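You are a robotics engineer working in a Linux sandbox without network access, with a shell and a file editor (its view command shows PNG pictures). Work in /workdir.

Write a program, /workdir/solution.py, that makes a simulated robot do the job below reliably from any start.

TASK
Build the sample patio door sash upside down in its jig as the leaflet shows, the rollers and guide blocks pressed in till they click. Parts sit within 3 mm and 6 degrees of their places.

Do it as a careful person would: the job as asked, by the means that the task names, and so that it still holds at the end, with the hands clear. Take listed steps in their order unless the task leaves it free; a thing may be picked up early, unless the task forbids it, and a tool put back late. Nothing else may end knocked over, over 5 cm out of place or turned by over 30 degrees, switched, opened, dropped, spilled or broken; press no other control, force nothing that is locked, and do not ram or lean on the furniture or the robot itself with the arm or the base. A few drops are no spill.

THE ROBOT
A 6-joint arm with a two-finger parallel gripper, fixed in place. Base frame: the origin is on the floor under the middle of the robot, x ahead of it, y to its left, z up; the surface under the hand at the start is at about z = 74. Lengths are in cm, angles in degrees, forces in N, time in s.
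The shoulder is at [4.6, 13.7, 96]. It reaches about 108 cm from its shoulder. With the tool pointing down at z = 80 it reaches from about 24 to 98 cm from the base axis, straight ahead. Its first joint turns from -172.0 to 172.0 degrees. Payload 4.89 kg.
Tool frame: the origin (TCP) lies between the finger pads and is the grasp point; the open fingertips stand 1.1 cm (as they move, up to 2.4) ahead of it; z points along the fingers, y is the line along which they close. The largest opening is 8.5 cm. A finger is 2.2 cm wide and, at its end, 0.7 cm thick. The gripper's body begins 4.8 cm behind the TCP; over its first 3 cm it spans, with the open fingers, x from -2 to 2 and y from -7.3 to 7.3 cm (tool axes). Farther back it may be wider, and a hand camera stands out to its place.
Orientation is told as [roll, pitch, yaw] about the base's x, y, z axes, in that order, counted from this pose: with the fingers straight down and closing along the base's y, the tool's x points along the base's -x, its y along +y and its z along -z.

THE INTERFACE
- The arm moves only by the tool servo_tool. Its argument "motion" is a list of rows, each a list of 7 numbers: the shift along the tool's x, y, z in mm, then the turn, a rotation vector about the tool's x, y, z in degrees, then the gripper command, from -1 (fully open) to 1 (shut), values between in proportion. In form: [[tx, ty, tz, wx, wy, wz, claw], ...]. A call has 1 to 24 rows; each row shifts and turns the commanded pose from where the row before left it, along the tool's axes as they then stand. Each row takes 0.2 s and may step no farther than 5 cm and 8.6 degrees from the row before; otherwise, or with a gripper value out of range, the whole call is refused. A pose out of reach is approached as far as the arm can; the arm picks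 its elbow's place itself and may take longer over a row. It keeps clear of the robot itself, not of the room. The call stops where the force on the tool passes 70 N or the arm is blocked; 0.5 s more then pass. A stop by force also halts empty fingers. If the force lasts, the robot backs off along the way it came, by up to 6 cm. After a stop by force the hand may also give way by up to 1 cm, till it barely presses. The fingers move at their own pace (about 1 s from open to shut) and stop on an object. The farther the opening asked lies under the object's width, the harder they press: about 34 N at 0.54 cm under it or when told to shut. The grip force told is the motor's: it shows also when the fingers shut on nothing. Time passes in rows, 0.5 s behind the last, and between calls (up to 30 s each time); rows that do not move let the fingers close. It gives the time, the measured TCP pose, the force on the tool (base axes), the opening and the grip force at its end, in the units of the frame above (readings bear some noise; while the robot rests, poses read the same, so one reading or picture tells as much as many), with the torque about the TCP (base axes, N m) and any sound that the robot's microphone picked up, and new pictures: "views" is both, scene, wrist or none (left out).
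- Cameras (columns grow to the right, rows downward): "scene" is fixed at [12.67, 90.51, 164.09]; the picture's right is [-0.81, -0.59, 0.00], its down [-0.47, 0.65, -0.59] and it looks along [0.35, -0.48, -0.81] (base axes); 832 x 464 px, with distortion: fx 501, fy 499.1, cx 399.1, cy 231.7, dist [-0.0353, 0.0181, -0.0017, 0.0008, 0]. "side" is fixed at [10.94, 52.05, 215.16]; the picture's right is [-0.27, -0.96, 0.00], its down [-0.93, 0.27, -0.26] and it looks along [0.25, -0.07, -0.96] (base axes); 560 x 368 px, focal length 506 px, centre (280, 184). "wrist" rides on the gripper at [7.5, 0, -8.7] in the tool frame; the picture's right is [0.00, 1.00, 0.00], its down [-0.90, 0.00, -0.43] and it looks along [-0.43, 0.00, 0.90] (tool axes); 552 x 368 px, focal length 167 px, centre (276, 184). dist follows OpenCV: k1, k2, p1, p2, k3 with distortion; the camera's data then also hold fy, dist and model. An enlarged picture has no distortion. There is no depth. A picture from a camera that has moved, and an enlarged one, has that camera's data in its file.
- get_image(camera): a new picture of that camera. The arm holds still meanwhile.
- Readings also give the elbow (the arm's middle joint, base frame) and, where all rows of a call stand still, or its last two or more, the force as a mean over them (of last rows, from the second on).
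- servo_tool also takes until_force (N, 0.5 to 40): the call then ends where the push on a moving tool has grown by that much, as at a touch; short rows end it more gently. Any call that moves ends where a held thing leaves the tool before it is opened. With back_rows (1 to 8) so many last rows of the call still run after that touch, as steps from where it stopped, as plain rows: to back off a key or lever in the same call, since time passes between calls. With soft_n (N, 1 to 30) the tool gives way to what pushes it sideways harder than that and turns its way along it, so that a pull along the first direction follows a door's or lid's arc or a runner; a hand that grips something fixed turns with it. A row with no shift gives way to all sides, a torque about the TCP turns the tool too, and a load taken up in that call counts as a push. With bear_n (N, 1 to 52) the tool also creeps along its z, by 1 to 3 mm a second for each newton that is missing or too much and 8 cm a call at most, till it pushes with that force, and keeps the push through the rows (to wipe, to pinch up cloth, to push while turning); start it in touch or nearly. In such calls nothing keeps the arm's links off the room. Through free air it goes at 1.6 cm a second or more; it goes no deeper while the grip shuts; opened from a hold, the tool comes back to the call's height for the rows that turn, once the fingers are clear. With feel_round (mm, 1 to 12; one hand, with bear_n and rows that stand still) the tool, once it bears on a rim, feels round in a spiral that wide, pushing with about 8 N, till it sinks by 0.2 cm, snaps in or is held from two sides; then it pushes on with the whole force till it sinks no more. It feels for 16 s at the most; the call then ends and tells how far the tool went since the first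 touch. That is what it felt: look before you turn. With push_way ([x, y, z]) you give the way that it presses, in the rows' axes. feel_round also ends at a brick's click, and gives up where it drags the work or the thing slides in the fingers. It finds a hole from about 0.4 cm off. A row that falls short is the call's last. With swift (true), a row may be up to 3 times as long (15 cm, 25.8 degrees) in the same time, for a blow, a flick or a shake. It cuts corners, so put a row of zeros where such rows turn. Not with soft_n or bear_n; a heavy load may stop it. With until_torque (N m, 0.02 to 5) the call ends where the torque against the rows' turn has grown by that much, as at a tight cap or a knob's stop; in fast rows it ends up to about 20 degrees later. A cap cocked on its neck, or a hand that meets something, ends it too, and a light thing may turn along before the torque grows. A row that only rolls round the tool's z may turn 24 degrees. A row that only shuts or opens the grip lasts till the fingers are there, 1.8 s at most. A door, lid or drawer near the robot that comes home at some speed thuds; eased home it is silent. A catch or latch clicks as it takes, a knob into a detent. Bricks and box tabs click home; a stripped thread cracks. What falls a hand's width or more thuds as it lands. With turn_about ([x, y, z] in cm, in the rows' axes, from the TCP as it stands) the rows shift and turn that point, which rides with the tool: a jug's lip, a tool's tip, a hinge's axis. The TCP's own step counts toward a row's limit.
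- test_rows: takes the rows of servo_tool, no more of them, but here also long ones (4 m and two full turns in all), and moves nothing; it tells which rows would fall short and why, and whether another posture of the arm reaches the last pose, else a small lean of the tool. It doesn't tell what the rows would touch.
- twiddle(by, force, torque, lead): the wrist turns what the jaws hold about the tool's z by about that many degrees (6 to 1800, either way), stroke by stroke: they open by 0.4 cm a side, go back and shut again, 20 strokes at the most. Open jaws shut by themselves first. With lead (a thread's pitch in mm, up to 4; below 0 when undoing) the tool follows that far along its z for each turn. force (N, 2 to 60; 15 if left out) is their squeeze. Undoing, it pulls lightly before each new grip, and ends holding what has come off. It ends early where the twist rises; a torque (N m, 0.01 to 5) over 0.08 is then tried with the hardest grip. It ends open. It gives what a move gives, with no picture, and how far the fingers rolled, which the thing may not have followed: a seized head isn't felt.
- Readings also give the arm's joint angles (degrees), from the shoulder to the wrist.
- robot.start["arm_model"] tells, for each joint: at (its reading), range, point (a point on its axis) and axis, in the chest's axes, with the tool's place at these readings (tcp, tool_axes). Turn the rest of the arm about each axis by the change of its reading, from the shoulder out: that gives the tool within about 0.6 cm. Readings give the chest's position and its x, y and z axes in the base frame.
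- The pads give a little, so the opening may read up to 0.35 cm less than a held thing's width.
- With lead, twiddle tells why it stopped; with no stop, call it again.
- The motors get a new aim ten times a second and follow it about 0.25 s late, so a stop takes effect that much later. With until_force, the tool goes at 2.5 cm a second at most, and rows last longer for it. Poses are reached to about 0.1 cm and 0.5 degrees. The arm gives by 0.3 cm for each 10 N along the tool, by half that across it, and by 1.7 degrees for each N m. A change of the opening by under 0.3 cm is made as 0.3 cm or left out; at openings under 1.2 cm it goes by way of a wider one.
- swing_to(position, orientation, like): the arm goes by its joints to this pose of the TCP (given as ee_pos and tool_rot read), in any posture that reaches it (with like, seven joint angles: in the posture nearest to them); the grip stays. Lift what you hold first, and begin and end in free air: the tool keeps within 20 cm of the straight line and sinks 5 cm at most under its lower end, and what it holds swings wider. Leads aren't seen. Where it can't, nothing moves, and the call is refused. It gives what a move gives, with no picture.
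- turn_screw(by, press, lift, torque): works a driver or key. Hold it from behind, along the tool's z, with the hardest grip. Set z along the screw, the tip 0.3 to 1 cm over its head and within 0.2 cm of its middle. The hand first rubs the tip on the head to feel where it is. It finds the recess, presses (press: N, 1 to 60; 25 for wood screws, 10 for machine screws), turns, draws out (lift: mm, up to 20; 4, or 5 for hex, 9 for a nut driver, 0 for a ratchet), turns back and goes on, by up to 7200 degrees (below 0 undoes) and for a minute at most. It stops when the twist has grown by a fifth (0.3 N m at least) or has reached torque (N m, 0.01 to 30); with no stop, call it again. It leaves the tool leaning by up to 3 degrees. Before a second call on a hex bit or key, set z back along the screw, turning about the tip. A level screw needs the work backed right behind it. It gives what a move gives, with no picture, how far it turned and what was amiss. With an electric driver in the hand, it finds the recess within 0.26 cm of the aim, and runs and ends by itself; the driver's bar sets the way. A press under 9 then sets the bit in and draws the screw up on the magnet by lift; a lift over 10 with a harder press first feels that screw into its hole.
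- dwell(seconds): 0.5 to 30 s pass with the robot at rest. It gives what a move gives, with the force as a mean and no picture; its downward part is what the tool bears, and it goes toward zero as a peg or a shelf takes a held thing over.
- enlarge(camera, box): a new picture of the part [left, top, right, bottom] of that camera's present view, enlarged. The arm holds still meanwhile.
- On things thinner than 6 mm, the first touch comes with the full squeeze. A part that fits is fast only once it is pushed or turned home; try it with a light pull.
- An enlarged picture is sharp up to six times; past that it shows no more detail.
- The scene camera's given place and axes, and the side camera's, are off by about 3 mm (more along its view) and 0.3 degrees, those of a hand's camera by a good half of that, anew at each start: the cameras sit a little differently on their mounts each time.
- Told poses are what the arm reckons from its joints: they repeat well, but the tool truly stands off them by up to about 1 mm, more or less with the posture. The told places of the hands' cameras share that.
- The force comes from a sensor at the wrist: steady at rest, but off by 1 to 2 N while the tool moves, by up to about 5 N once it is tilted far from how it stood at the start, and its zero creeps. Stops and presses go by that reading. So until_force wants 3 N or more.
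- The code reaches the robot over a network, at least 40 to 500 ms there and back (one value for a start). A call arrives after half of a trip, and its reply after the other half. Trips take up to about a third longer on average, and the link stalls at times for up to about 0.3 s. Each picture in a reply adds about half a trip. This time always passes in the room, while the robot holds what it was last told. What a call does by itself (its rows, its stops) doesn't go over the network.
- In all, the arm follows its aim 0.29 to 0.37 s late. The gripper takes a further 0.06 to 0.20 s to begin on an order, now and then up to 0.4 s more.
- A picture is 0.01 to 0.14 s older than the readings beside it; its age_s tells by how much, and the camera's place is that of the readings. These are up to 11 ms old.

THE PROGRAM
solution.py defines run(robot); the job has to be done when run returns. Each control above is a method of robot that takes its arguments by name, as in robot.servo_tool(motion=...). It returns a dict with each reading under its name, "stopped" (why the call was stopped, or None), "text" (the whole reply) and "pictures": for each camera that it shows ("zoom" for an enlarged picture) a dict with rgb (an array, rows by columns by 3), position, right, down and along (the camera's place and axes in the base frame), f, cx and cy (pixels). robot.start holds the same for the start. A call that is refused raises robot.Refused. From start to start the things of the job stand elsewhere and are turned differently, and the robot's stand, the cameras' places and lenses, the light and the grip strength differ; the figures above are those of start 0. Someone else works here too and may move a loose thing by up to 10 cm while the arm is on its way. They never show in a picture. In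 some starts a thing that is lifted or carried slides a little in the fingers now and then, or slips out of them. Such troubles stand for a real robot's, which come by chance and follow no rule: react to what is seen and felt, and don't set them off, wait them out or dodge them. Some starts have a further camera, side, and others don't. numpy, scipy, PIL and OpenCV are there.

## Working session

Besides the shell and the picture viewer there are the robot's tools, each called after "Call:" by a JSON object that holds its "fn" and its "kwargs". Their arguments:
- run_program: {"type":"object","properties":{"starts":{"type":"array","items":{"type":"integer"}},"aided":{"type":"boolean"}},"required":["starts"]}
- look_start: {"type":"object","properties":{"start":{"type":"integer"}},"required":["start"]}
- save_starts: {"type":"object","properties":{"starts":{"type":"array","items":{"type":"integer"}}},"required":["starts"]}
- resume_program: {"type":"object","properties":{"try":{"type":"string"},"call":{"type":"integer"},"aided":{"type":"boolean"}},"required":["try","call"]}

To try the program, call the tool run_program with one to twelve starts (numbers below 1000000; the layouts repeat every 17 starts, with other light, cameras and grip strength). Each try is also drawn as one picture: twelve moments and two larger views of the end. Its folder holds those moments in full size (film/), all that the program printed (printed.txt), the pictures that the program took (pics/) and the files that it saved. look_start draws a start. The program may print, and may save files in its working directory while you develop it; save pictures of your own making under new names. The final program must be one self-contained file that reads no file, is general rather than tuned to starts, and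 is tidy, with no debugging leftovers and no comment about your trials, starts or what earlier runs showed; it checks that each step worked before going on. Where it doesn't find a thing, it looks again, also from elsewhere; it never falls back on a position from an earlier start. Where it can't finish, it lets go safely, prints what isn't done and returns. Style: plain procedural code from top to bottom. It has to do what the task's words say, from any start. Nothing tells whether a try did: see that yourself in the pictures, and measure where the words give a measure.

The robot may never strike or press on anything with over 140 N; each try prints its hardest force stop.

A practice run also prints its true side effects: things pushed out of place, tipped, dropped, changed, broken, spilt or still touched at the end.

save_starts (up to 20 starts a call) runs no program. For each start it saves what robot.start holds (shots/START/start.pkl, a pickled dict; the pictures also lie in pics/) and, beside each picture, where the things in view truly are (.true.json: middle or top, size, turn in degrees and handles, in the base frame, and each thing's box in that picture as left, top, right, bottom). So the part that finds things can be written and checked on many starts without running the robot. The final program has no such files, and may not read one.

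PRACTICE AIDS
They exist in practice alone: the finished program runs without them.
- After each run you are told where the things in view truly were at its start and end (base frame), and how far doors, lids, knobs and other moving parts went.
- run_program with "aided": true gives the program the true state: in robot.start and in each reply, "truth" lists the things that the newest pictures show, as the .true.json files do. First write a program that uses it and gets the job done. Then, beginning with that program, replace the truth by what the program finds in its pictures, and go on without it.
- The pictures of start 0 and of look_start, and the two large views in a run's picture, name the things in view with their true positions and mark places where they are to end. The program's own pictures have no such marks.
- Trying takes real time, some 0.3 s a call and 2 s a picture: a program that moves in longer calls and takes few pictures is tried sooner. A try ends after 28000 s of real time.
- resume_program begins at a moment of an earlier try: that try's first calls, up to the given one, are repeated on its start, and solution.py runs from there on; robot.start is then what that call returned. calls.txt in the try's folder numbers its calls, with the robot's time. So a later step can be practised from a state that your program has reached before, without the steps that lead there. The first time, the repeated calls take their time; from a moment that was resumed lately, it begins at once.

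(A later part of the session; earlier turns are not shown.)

```bash
cd /workdir && wc -l src/*.py dev/*.py && cat src/a_geometry.py src/a_parts.py
```

```text
  137 src/a_geometry.py
   81 src/a_parts.py
  196 src/b_arm.py
  166 src/c_vision.py
  302 src/d_survey.py
  118 src/e_grasp.py
  108 src/f_task.py
   45 dev/base.py
   80 dev/base2.py
   16 dev/bench0.py
    9 dev/build.py
   91 dev/fitlib.py
   21 dev/hooks.py
   37 dev/lib.py
   20 dev/m_a.py
   28 dev/m_common.py
   14 dev/m_survey.py
   12 dev/mont.py
   41 dev/ortho.py
    4 dev/t1.py
   30 dev/t2.py
   15 dev/t3.py
    9 dev/t4.py
 1580 total
"""Builds the sample patio door sash upside down in its jig.

Lengths are in cm, angles in degrees. A pose is a 4 x 4 matrix. A box is a pose whose
axes are scaled by the box's half sizes.
"""
import itertools
from types import SimpleNamespace as Record

import cv2
import numpy as np
from numpy.linalg import inv, norm
from scipy.ndimage import gaussian_filter1d
from scipy.spatial.transform import Rotation

robot = None
arm = Record()
world = Record()


class Trouble(Exception):
    """A step did not go as planned."""


# ---------------------------------------------------------------- geometry

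def frame(position=(0, 0, 0), turn=(0, 0, 0)):
    pose = np.eye(4)
    pose[:3, :3] = Rotation.from_rotvec(np.array(turn, float), degrees=True).as_matrix()
    pose[:3, 3] = position
    return pose


def turned(x=0, y=0, z=0):
    return frame(turn=(x, y, z))


def raised(pose, height):
    return frame((0, 0, height)) @ pose


def apply(pose, points):
    return np.asarray(points, float) @ pose[:3, :3].T + pose[:3, 3]


def unit(vectors):
    return vectors / np.maximum(norm(vectors, axis=-1, keepdims=True), 1e-9)


def turn_of(pose):
    return Rotation.from_matrix(pose[:3, :3]).as_rotvec(degrees=True)


def apart(a, b):
    """Distance and angle between two poses."""
    return norm(a[:3, 3] - b[:3, 3]), norm(turn_of(inv(a) @ b))


def level(pose, height):
    """A pose stood upright at a height, with the heading of its x."""
    return frame((*pose[:2, 3], height), (0, 0, np.degrees(np.arctan2(pose[1, 0], pose[0, 0]))))


def box(x, y, z):
    spans = np.array([x, y, z], float)
    return frame(spans.mean(1)) @ np.diag([*np.abs(spans[:, 1] - spans[:, 0]) / 2, 1])


def extent(boxes):
    return np.abs(boxes[..., :3, :3]).sum(-1)


def lowest(boxes):
    return (boxes[..., 2, 3] - extent(boxes)[..., 2]).min(-1)


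def clearance(groups, obstacles, enough=4.0):
    """The least gap between each group of boxes and the obstacles, by separating axes."""
    least = np.full(len(groups), enough)
    rough = (np.abs(groups[:, :, None, :3, 3] - obstacles[:, :3, 3])
             - extent(groups)[:, :, None] - extent(obstacles)).max(-1)
    g, m, o = np.nonzero(rough < enough)
    a, b = groups[g, m], obstacles[o]
    edges = np.concatenate([a[:, :3, :3], b[:, :3, :3]], 2).transpose(0, 2, 1)
    crossed = np.cross(edges[:, :3, None], edges[:, None, 3:]).reshape(-1, 9, 3)
    axes = unit(np.concatenate([edges, crossed], 1))
    gaps = (np.abs(axes @ (a - b)[:, :3, 3:])[..., 0]
            - np.abs(axes @ edges.transpose(0, 2, 1)).sum(-1))
    gaps[norm(axes, axis=-1) < 0.5] = -np.inf
    np.minimum.at(least, g, gaps.max(1, initial=-np.inf))
    return least


# ---------------------------------------------------------------- shapes
# A shape has edges (two ends and the normals of the two faces that meet there)
# and convex solids (sets of half spaces) that hide what lies behind them.

def rectangle(half_x, half_y, x=0):
    return np.array([[half_x, half_y], [-half_x, half_y], [-half_x, -half_y], [half_x, -half_y]]) + [x, 0]


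def loft(*levels):
    """The convex solid through outlines that are given as (height, outline) from below."""
    rings = [np.c_[outline, np.full(len(outline), z)] for z, outline in levels]
    sides = [unit(np.cross(np.roll(a, -1, 0) - a, b - a)) for a, b in zip(rings, rings[1:])]
    up = np.tile([0, 0, 1.0], (len(rings[0]), 1))
    faces = [-up, *sides, up]
    edges = [np.stack([r, np.roll(r, -1, 0), faces[i], faces[i + 1]], 1) for i, r in enumerate(rings)]
    edges += [np.stack([a, b, n, np.roll(n, 1, 0)], 1) for a, b, n in zip(rings, rings[1:], sides)]
    normals = np.vstack([*sides, -up[:1], up[:1]])
    return Record(edges=np.vstack(edges), solids=[np.c_[normals, (normals @ np.vstack(rings).T).max(1)]])


def prism(outline, bottom, top):
    return loft((bottom, outline), (top, outline))


def rim(outline, z):
    """The outline of an opening in the face at height z, which looks away from the middle."""
    ring = np.c_[outline, np.full(len(outline), z)]
    normal = np.tile([0, 0, np.sign(z)], (len(ring), 1))
    return Record(edges=np.stack([ring, np.roll(ring, -1, 0), normal, normal], 1), solids=[])


def join(*shapes):
    return Record(edges=np.vstack([s.edges for s in shapes]), solids=[h for s in shapes for h in s.solids])


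def moved(shape, pose):
    edges = shape.edges @ pose[:3, :3].T
    edges[:, :2] += pose[:3, 3]
    return Record(edges=edges, solids=[h * [1, 1, 1, -1] @ inv(pose) * [1, 1, 1, -1] for h in shape.solids])


def solid_of(some_box):
    axes = unit(some_box[:3, :3].T)
    normals = np.vstack([axes, -axes])
    return np.c_[normals, normals @ some_box[:3, 3] + np.tile(norm(some_box[:3, :3], axis=0), 2)]


# ---------------------------------------------------------------- the things of the job
# A part's frame lies in its middle, with z up as it stands in the jig.

HALF_TURN = [turned(z=0), turned(z=180)]
QUARTER_TURNS = [turned(z=90 * k) for k in range(4)]
SOCKET = 9.9
ROLLER_POCKET = 5.5


def kind_of(name, size, shape, colour, alike, boxes=None, bulk=None, opaque=None):
    """alike are the turns that leave a thing looking the same; bulk is the box that has its colour."""
    half = np.array(size) / 2
    whole = box(*zip(-half, half))
    return Record(name=name, half=half, shape=shape, colour=colour, alike=alike,
                  boxes=np.array(boxes or [whole]), bulk=whole if bulk is None else bulk, opaque=opaque or boxes or [whole])


def rail_shape(half_height, *openings):
    sockets = [rectangle(0.83, 0.83, x) for x in (-SOCKET, SOCKET)] + [rectangle(8.83, 0.36)]
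    grooved = -half_height if openings else half_height
    return join(prism(rectangle(11.5, 1.3), -half_height, half_height),
                *[rim(outline, grooved) for outline in sockets], *[rim(outline, half_height) for outline in openings])


def stile_shape():
    notch = [[1.6, -0.365], [1.1, -0.365], [1.1, 0.365], [1.6, 0.365]]
    shape = join(prism(np.vstack([rectangle(1.6, 1.3), notch]), -6, 6), *[rim(rectangle(0.83, 0.83), z) for z in (-6, 6)])
    shape.solids = prism(rectangle(1.6, 1.3), -6, 6).solids
    return shape


def pane_shape():
    shape = join(prism(rectangle(8.7, 6.7), -0.3, 0.3), *[rim(rectangle(7.9, 5.9), z) for z in (-0.3, 0.3)])
    shape.solids = []
    return moved(shape, turned(x=90))


def roller_shape():
    angles = np.radians(np.arange(0, 360, 20))
    wheel = prism(1.72 * np.c_[np.cos(angles), np.sin(angles)], -0.42, 0.42)
    wheel.edges = wheel.edges[:2 * len(angles)]
    return join(prism(rectangle(2.5, 0.7), -1.85, 0.45), moved(wheel, frame((0, 0, 0.13), (90, 0, 0))))


def jig_shape():
    def block(half_x, half_y, x, y):
        return moved(loft((0.8, rectangle(half_x, half_y)), (2.15, rectangle(half_x, half_y)),
                          (2.45, rectangle(half_x - 0.2, half_y - 0.2))), frame((x, y, 0)))
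    return join(prism(rectangle(14, 4.45), 0, 0.8), *[block(0.71, 2.7, 12.29 * x, 0) for x in (-1, 1)],
                *[block(2.5, 0.7, 8.835 * x, 2.05 * y) for x in (-1, 1) for y in (-1, 1)])


HEAD_RAIL = kind_of('head rail', (23, 2.6, 3.2), rail_shape(1.6), 'dark', HALF_TURN)
ROLLER_RAIL = kind_of('roller rail', (23, 2.6, 4.4), rail_shape(
    2.2, rectangle(1.83, 0.73), *[rectangle(0.71, 0.71, x) for x in (-SOCKET, SOCKET)],
    *[rectangle(2.53, 0.73, x) for x in (-ROLLER_POCKET, ROLLER_POCKET)]), 'dark', HALF_TURN)
PEG = kind_of('corner peg', (1.6, 1.6, 5), loft(
    (-2.5, rectangle(0.64, 0.64)), (-2.22, rectangle(0.8, 0.8)), (2.22, rectangle(0.8, 0.8)), (2.5, rectangle(0.64, 0.64))),
    'white', QUARTER_TURNS + [turn @ turned(x=180) for turn in QUARTER_TURNS])
STILE = kind_of('stile', (3.2, 2.6, 12), stile_shape(), 'dark', [turned(), turned(x=180)])
PANE = kind_of('pane', (17.4, 0.6, 13.4), pane_shape(), 'dark', HALF_TURN + [turn @ turned(x=180) for turn in HALF_TURN],
               opaque=[turn @ bar for turn in (turned(), turned(y=180))
                       for bar in (box((-8.7, 8.7), (-0.3, 0.3), (5.9, 6.7)), box((7.9, 8.7), (-0.3, 0.3), (-6.7, 6.7)))])
ROLLER = kind_of('roller', (5, 1.4, 3.7), roller_shape(), 'silver', HALF_TURN,
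                 bulk=box((-2.5, 2.5), (-0.7, 0.7), (-1.85, 0.45)))
GUIDE = kind_of('guide block', (2.2, 2.2, 2.2), join(prism(rectangle(0.68, 0.68), -1.1, 0.1), loft(
    (0.1, rectangle(1.1, 1.1)), (0.87, rectangle(1.1, 1.1)), (1.1, rectangle(0.97, 0.97)))), 'dark', QUARTER_TURNS)
SEAL = kind_of('dust seal', (3.6, 1.4, 2.4), join(
    prism(rectangle(1.8, 0.7), -1.2, 0), prism(rectangle(1.67, 0.57), 0, 1.15)), 'grey', HALF_TURN)
JIG_BOXES = [box((-14, 14), (-4.45, 4.45), (0, 0.8)), box((6.3, 13), (-2.75, 2.75), (0, 2.45)),
             box((-13, -6.3), (-2.75, 2.75), (0, 2.45))]
JIG = kind_of('jig', (28, 8.9, 0), jig_shape(), 'wood', HALF_TURN, JIG_BOXES, JIG_BOXES[0])
HOLDER_BOXES = [box((-7, 7), (-3, 3), (0, 0.8)), box((-6, 6), (-1.8, 1.8), (0, 3))]
HOLDER = kind_of('pane holder', (14, 6, 0), join(prism(rectangle(7, 3), 0, 0.8), *[
    prism(rectangle(6, 0.7) + [0, y], 0.8, 3) for y in (-1.1, 1.1)]), 'wood', HALF_TURN, HOLDER_BOXES, HOLDER_BOXES[0])
LEAFLET = kind_of('leaflet', (0, 42, 0), moved(prism(rectangle(0.1, 21, 0.1), 0, 30.7), turned(y=16)), 'silver', [turned()],
                  [turned(y=16) @ box((0, 4), (-21, 21), (0, 30.7)), box((3, 12.5), (-21, 21), (0, 14))])
STOCK = [(JIG, 1), (HOLDER, 1), (HEAD_RAIL, 1), (ROLLER_RAIL, 1), (PANE, 1), (STILE, 2),
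         (PEG, 4), (ROLLER, 2), (GUIDE, 2), (SEAL, 1)]
```

```bash
cd /workdir && cat src/b_arm.py src/c_vision.py
```

```text
# ---------------------------------------------------------------- the arm's geometry

POINTING_DOWN = turned(y=180)
UPPER_ARM, FOREARM, WRIST_ASIDE, WRIST_AHEAD, HAND_LENGTH = 42.5, 39.2, 13.35, 10.0, 24.2
JOINT_LOW = np.array([-165, -90, 18, -60, 25, -170])
JOINT_HIGH = np.array([165, 105, 158, 265, 155, 170])
FULL_OPENING = 8.52


def spin(axis, angles):
    poses = np.tile(np.eye(4), (len(angles), 1, 1))
    poses[:, :3, :3] = Rotation.from_euler(axis, angles[:, None], degrees=True).as_matrix()
    return poses


def link_frames(joints):
    """Frames of forearm, first wrist link, second wrist link and tool for rows of joint angles."""
    j = np.atleast_2d(joints).T
    elbow = frame(arm.shoulder) @ spin('z', j[0]) @ spin('y', j[1]) @ frame((0, 0, UPPER_ARM)) @ spin('y', j[2])
    first = elbow @ frame((0, 0, FOREARM)) @ spin('y', -j[3])
    second = first @ frame((WRIST_AHEAD, WRIST_ASIDE, 0)) @ spin('x', 90 - j[4])
    tool = second @ spin('z', -j[5]) @ frame((0, 0, -HAND_LENGTH)) @ POINTING_DOWN
    return elbow, first, second, tool


def joints_for(poses):
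    """Joint angles for tool poses, with the elbow up, and whether each pose is in reach."""
    poses = np.reshape(poses, (-1, 4, 4))
    wrist = poses[:, :3, 3] - HAND_LENGTH * poses[:, :3, 2] - arm.shoulder
    radius = np.sqrt(np.maximum((wrist[:, :2] ** 2).sum(1) - WRIST_ASIDE ** 2, 1))
    pan = np.degrees(np.arctan2(wrist[:, 1], wrist[:, 0]) - np.arctan2(WRIST_ASIDE, radius))
    rest = spin('z', -pan) @ poses @ POINTING_DOWN
    pitch = np.arctan2(rest[:, 0, 2], rest[:, 2, 2])
    roll = np.arcsin(np.clip(-rest[:, 1, 2], -1, 1))
    twist = np.arctan2(rest[:, 1, 0], rest[:, 1, 1])
    out, up = radius - WRIST_AHEAD * np.cos(pitch), wrist[:, 2] + WRIST_AHEAD * np.sin(pitch)
    bend = np.arccos(np.clip((out ** 2 + up ** 2 - UPPER_ARM ** 2 - FOREARM ** 2) / (2 * UPPER_ARM * FOREARM), -1, 1))
    lean = np.arctan2(out, up) - np.arctan2(FOREARM * np.sin(bend), UPPER_ARM + FOREARM * np.cos(bend))
    joints = np.c_[pan, np.degrees(np.c_[lean, bend, lean + bend - pitch, np.pi / 2 - roll, -twist])]
    return joints, ((joints > JOINT_LOW) & (joints < JOINT_HIGH)).all(1)


def fingertip(opening):
    """How far the fingertips stand ahead of the TCP."""
    return np.sqrt(5.715 ** 2 - (opening / 2 - 0.55) ** 2) - 3.27


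def hand_boxes(opening):
    tip, half = fingertip(opening), opening / 2
    boxes = [box((-2, 2), np.array([-1, 1]) * max(half + 3.2, 6.6), (-10, tip - 6.2)),
             box((-3.9, 3.9), (-4.3, 4.3), (-16, -6.8)),
             box((3, 10.5), (-2, 2), (-14.5, -8.2)),
             box((-7, -3), (-2.5, 2.5), (-14, -6.8))]
    for side in (-1, 1):
        boxes += [box((-1.1, 1.1), side * (half + np.array([0, 0.8])), (tip - 1.9, tip)),
                  box((-1.3, 1.3), side * (half + np.array([0, 1.6])), (tip - 3.6, tip - 1.9)),
                  box((-2, 2), side * (half + np.array([0, 3.1])), (tip - 6.2, tip - 3.6))]
    return np.array(boxes)


def arm_boxes(joints, carried):
    """The boxes of the arm's outer links and of what rides on the tool, for rows of joint angles."""
    elbow, first, second, tool = link_frames(joints)
    links = [elbow @ box((-5.5, 5.5), (-5, 6.5), (-6, FOREARM + 5)),
             first @ box((-5, 5), (-6, WRIST_ASIDE + 5), (-5, 5)),
             first @ box((-7, WRIST_AHEAD + 5), (WRIST_ASIDE - 5, WRIST_ASIDE + 5), (-5, 5)),
             second @ box((-5, 5), (-5, 5), (-10, 7))]
    return np.concatenate([np.stack(links, 1), tool[:, None] @ carried], 1)


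def carried_boxes():
    hand = hand_boxes(arm.opening)
    return np.concatenate([hand, arm.hold @ arm.load.kind.boxes]) if arm.load else hand


def others(*ignored):
    return [thing for thing in world.things if not any(thing is other for other in ignored)]


def obstacles(*ignored):
    return np.concatenate([world.keep_out] + [t.pose @ t.kind.boxes for t in others(arm.load, *ignored)])


# ---------------------------------------------------------------- moving

def told_pose(reply):
    pose = frame(reply['ee_pos'])
    pose[:3, :3] = Rotation.from_euler('xyz', reply['tool_rot'], degrees=True).as_matrix()
    return pose @ POINTING_DOWN


def line(start, end, step):
    """Poses from start to end, at most step apart and within the turn that a row allows."""
    distance, angle = apart(start, end)
    count = int(max(1, np.ceil(distance / step), np.ceil(angle / 8)))
    change = inv(start) @ end
    return [start @ frame(change[:3, 3] * k / count, turn_of(change) * k / count) for k in range(1, count + 1)]


def follow(poses, **options):
    """Leads the tool through the poses, one to a row. Tells whether it came to the last."""
    for first in range(0, len(poses), 24):
        rows, aims = [], [arm.aim]
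        for pose in poses[first:first + 24]:
            change = inv(aims[-1]) @ pose
            shift, turn = np.round(change[:3, 3], 2), np.round(turn_of(change), 1)
            rows.append([float(v) for v in (*shift * 10, *turn, arm.claw)])
            aims.append(aims[-1] @ frame(shift, turn))
        arm.reply = robot.servo_tool(motion=rows, **options)
        note('  servo', len(rows), options or '', brief(arm.reply))  #DEV
        arm.opening, arm.aim = arm.reply['gripper_width'], aims[-1]
        told = told_pose(arm.reply)
        if arm.reply['stopped']:
            passed = [pose for a, b in zip(aims, aims[1:]) for pose in [a, *line(a, b, 0.1)]]
            arm.aim = min(passed, key=lambda pose: norm(pose[:3, 3] - told[:3, 3]))
        if np.any(np.array(apart(arm.aim, told)) > (1.5, 3)) or 'soft_n' in options or 'bear_n' in options:
            arm.aim = told
        if arm.load and arm.opening < 0.3:
            world.things = others(arm.load)
            name, arm.load = arm.load.kind.name, None
            raise Trouble(f'the {name} slipped out of the fingers')
        if arm.reply['stopped']:
            return False
    return True


def move(*poses, step=2.0, **options):
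    """Moves along straight lines."""
    return follow([p for a, b in zip((arm.aim, *poses), poses) for p in line(a, b, step)], **options)


def set_opening(opening):
    arm.claw = float(np.clip(1 - 2 * opening / FULL_OPENING, -1, 1))
    follow([arm.aim])


def settle(pose):
    """Goes to a pose with a last step that is large enough for the arm to follow it exactly."""
    return move(raised(pose, 0.35) @ turned(z=1.5), pose, pose)


def sweep(a, b, step):
    """Joint angles from a to b, so close that the tool moves about step from one to the next."""
    coarse = link_frames(np.linspace(a, b, 5))[3]
    shifts, turns = zip(*map(apart, coarse, coarse[1:]))
    return np.linspace(a, b, 1 + int(max(1, np.ceil(4 * max(max(shifts) / step, max(turns) / (1.8 * step))))))


def route(start, goal, carried, around):
    """Joint angles at the corners of a clear way between two tool poses, or None."""
    def room(joints):
        boxes = arm_boxes(joints, carried)
        return np.minimum(clearance(boxes, around), lowest(boxes) - world.top)

    def above(pose):
        inward = unit((arm.shoulder - pose[:3, 3]) * [1, 1, 0])
        joints, reached = joints_for([frame(inward * back + [0, 0, up]) @ pose
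                                      for back in (0, 8, 20) for up in (0, 4, 8, 13, 19, 26, 36)])
        return joints[reached | (np.arange(len(joints)) == 0)]

    starts, ends = above(start), above(goal)
    nodes = np.vstack([starts, ends])
    places, free = link_frames(nodes)[3][:, :3, 3], room(nodes)
    last = len(starts)
    known = {}

    def clear(a, b, margin):
        if (a, b) not in known:
            joints = sweep(nodes[a], nodes[b], 1.5)
            known[a, b] = room(joints), link_frames(joints)[3][:, :3, 3]
        gaps, spots = known[a, b]
        near_ends = [min(free[end], margin) - 0.3 + 0.15 * norm(spots - places[end], axis=1) for end in (0, last)]
        return (gaps >= np.minimum(margin, np.minimum(*near_ends))).all()

    ways = [(0, a, b, last) for a in range(last) for b in range(last, len(nodes))]
    ways.sort(key=lambda way: norm(np.diff(places[list(way)], axis=0), axis=1).sum())
    for margin in (3.0, 1.5):
        for way in ways:
            legs = [(a, b) for a, b in zip(way, way[1:]) if a != b]
            if all(clear(a, b, margin) for a, b in sorted(legs, key=lambda leg: leg not in known)):
                return [nodes[0]] + [nodes[b] for _, b in legs]
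    return None


def travel(goal):
    corners = route(arm.aim, goal, carried_boxes(), obstacles())
    if corners is None:
        raise Trouble('no clear way for the arm')
    poses = []
    for a, b in zip(corners, corners[1:]):
        leg = list(link_frames(sweep(a, b, 4.2)[1:])[3])
        poses += leg + leg[-1:]
    if not follow(poses):
        raise Trouble('the arm was stopped on its way')


# ---------------------------------------------------------------- pictures

NOMINAL_MOUNT = frame((7.5, 0, -8.75), (0, -25.5, 0)) @ turned(z=90)


def view_of(picture, on_hand):
    """A picture with its camera. For the hand's camera it also holds where the tool was."""
    told = frame(picture['position'])
    told[:3, :3] = Rotation.from_matrix(np.array([picture[k] for k in ('right', 'down', 'along')]).T).as_matrix()
    return Record(image=picture['rgb'].astype('f4'), told=told, on_hand=on_hand,
                  focal=np.array([picture['f'], picture.get('fy', picture['f'])]),
                  centre=np.array([picture['cx'], picture['cy']]) - 0.5, dist=picture.get('dist'),
                  tool=told @ inv(NOMINAL_MOUNT), opening=arm.opening)


def camera_of(view):
    return view.told @ (arm.mount_error if view.on_hand else world.scene_error)


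def project(view, points, camera=None):
    camera = camera_of(view) if camera is None else camera
    local = (points - camera[:3, 3]) @ camera[:3, :3]
    flat = local[..., :2] / np.maximum(local[..., 2:], 1e-3)
    if view.dist is not None:
        r2 = (flat ** 2).sum(-1, keepdims=True)
        flat = flat * (1 + view.dist[0] * r2 + view.dist[1] * r2 ** 2)
    return flat * view.focal + view.centre


def sample(image, pixels, outside=np.nan):
    pixels = pixels.astype('f4')
    return cv2.remap(image, pixels[..., 0], pixels[..., 1], cv2.INTER_LINEAR, borderValue=(outside,) * 4)


def photo(zoom=1.75, middle=None):
    """An enlarged picture from the hand's camera, around a point or of all ahead of the fingers."""
    whole = view_of(robot.start['pictures']['wrist'], True)
    size = np.array(whole.image.shape[1::-1])
    half = size / zoom / 2
    pixel = np.array([size[0] / 2, 0])
    if middle is not None:
        pixel = project(whole, np.asarray(middle), arm.aim @ NOMINAL_MOUNT)
    pixel = np.clip(pixel, half, size - half)
    reply = robot.enlarge(camera='wrist', box=[int(v) for v in (*pixel - half, *pixel + half)])
    world.truth = reply.get('truth')  #DEV
    view = view_of(reply['pictures']['zoom'], True)
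    if arm.load:
        arm.load.pose = view.tool @ arm.hold
    return view


# ---------------------------------------------------------------- fitting shapes to edges

def hidden(points, eye, solids):
    covered = np.zeros(len(points), bool)
    for solid in solids:
        if not len(points) or ((np.vstack([points, eye]) @ solid[:, :3].T).min(0) > solid[:, 3]).any():
            continue
        here, there = points @ solid[:, :3].T - solid[:, 3], solid[:, :3] @ eye - solid[:, 3]
        cross = here / np.where(np.abs(here - there) < 1e-9, 1e-9, here - there)
        enter = np.where(here > 0, np.where(there > 0, 2, cross), 0).max(1)
        leave = np.where((here <= 0) & (there > 0), cross, 1).min(1)
        covered |= enter < leave
    return covered


def blockers(view, *ignored):
    """The solids that may hide something in a view: the fingers and the other things."""
    boxes = [view.tool @ b for b in hand_boxes(view.opening)[4:]] if view.on_hand else []
    boxes += [t.pose @ b for t in others(*ignored) for b in t.kind.opaque]
    return np.array([solid_of(b) for b in boxes]).reshape(-1, 6, 4)


def edge_profiles(view, camera, shape, pose, reach, solids):
    """Spots on the visible edges of a shape, and the picture's contrast across each, within reach."""
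    eye = apply(inv(pose), camera[:3, 3])
    scale = view.focal[0] / max((pose[:3, 3] - camera[:3, 3]) @ camera[:3, 2], 5)
    start, end, face, other_face = shape.edges.transpose(1, 0, 2)
    counts = np.maximum(1, np.round(norm(end - start, axis=1) * scale / 7)).astype(int)
    edge = np.repeat(np.arange(len(counts)), counts)
    piece = (end - start)[edge] / counts[edge, None]
    spots = start[edge] + piece * (np.arange(len(edge)) - np.repeat(np.cumsum(counts) - counts, counts) + 0.5)[:, None]
    rays = unit(eye - spots)
    pixels = project(view, apply(pose, spots), camera)
    along = project(view, apply(pose, spots + 0.4 * piece), camera) - pixels
    seen = np.maximum((rays * face[edge]).sum(1), (rays * other_face[edge]).sum(1)) > 0.03
    seen &= ((pixels > 4) & (pixels < np.array(view.image.shape[1::-1]) - 5)).all(1) & (norm(along, axis=1) > 0.6)
    outside = (spots + 0.02 * (face + other_face)[edge])[seen]
    seen[seen] = ~hidden(outside, eye, shape.solids) & ~hidden(apply(pose, outside), camera[:3, 3], solids)
    if not seen.any():
        return None
    pixels, along = pixels[seen], along[seen]
    across = unit(along)[:, ::-1] * [1, -1]
    reach = max(reach * scale, 1.5)
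    offsets = np.arange(-np.ceil(reach) - 3, np.ceil(reach) + 3.1, 0.5)
    strip = (pixels[:, None, None] + offsets[:, None, None] * across[:, None, None]
             + np.linspace(-1, 1, 5)[:, None] * along[:, None, None])
    strip = np.clip(strip, 0, np.array(view.image.shape[1::-1]) - 1.01).reshape(len(pixels), -1, 2)
    colours = sample(view.image, strip, 0).reshape(len(pixels), -1, 5, 3).mean(2)
    contrast = 2 * norm(gaussian_filter1d(colours, 1.6, axis=1, order=1), axis=2)
    return Record(spots=spots[seen], pixels=pixels, across=across, offsets=offsets, contrast=contrast, reach=reach)


def match_edges(view, camera, shape, pose, reach, solids):
    """Adds to the profiles where the nearest clear edge of the picture lies, and how sure that is."""
    found = edge_profiles(view, camera, shape, pose, reach, solids)
    if found is None:
        return None
    contrast, offsets = found.contrast, found.offsets[1:-1]
    peaks = (contrast[:, 1:-1] >= contrast[:, :-2]) & (contrast[:, 1:-1] > contrast[:, 2:]) & (np.abs(offsets) <= found.reach)
    scores = peaks * contrast[:, 1:-1] ** 0.6 * np.exp(-1.2 * (offsets / found.reach) ** 2)
    best, rows = scores.argmax(1), np.arange(len(scores))
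    before, peak, after = (contrast[rows, best + k] for k in range(3))
    offset = offsets[best] + 0.25 * (before - after) / np.minimum(before - 2 * peak + after, -1e-6)
    found.weight = (scores.max(1) > 0) * peak ** 2 / (peak ** 2 + 5 ** 2)
    found.pixels = found.pixels + np.where(found.weight > 0, offset, 0)[:, None] * found.across
    return found


def fit_edges(layout, spread, reaches):
    """Finds the values that make shapes fit the edges in pictures.

    layout(values) lists (view, camera, shape, pose, hiding solids); spread is how far each
    value may be from zero. Gives the values, and for each spot on the edges how well it then fits.
    """
    spread = np.array(spread, float)
    values = np.zeros(len(spread))
    for reach in reaches:
        matches = [match_edges(*item[:4], reach, item[4]) for item in layout(values)]
        if not any(matches):
            return values, np.zeros(1)

        def misses(trial):
            return np.concatenate([((project(view, apply(pose, m.spots), camera) - m.pixels) * m.across).sum(1)
                                   for (view, camera, _, pose, _), m in zip(layout(trial), matches) if m])

        sure = np.concatenate([m.weight for m in matches if m])
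        tolerance = np.concatenate([np.full(len(m.weight), max(0.2 * m.reach, 0.5)) for m in matches if m])
        miss = misses(values)
        slopes = np.stack([(misses(values + 1e-3 * d) - miss) / 1e-3 for d in np.eye(len(values))], 1)
        change = 0 * values
        for widen in (4, 3, 2, 1, 1, 1, 1):
            weight = sure / (1 + ((miss + slopes @ change) / (widen * tolerance)) ** 2)
            change = -np.linalg.solve(slopes.T @ (slopes * weight[:, None]) + np.diag(spread ** -2),
                                      slopes.T @ (weight * miss) + values / spread ** 2)
        values = values + change
    return values, sure * np.exp(-(miss + slopes @ change) ** 2 / 2)


def fit_pose(thing, pose, views, spread, reaches, pivot=None):
    """Refines the pose of a thing; spread is its freedom along and about the axes of the pivot or the room."""
    pivot = frame(pose[:3, 3]) if pivot is None else pivot
    solids = [blockers(view, thing) for view in views]
    free = np.nonzero(spread)[0]

    def placed(values):
        full = np.zeros(6)
        full[free] = values
        return pivot @ frame(full[:3], full[3:]) @ inv(pivot) @ pose

    values, fits = fit_edges(
        lambda values: [(v, camera_of(v), thing.kind.shape, placed(values), s) for v, s in zip(views, solids)],
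        np.array(spread)[free], reaches)
    return Record(pose=placed(values), quality=fits.mean(), evidence=(fits - 0.3).sum(), count=len(fits))
```

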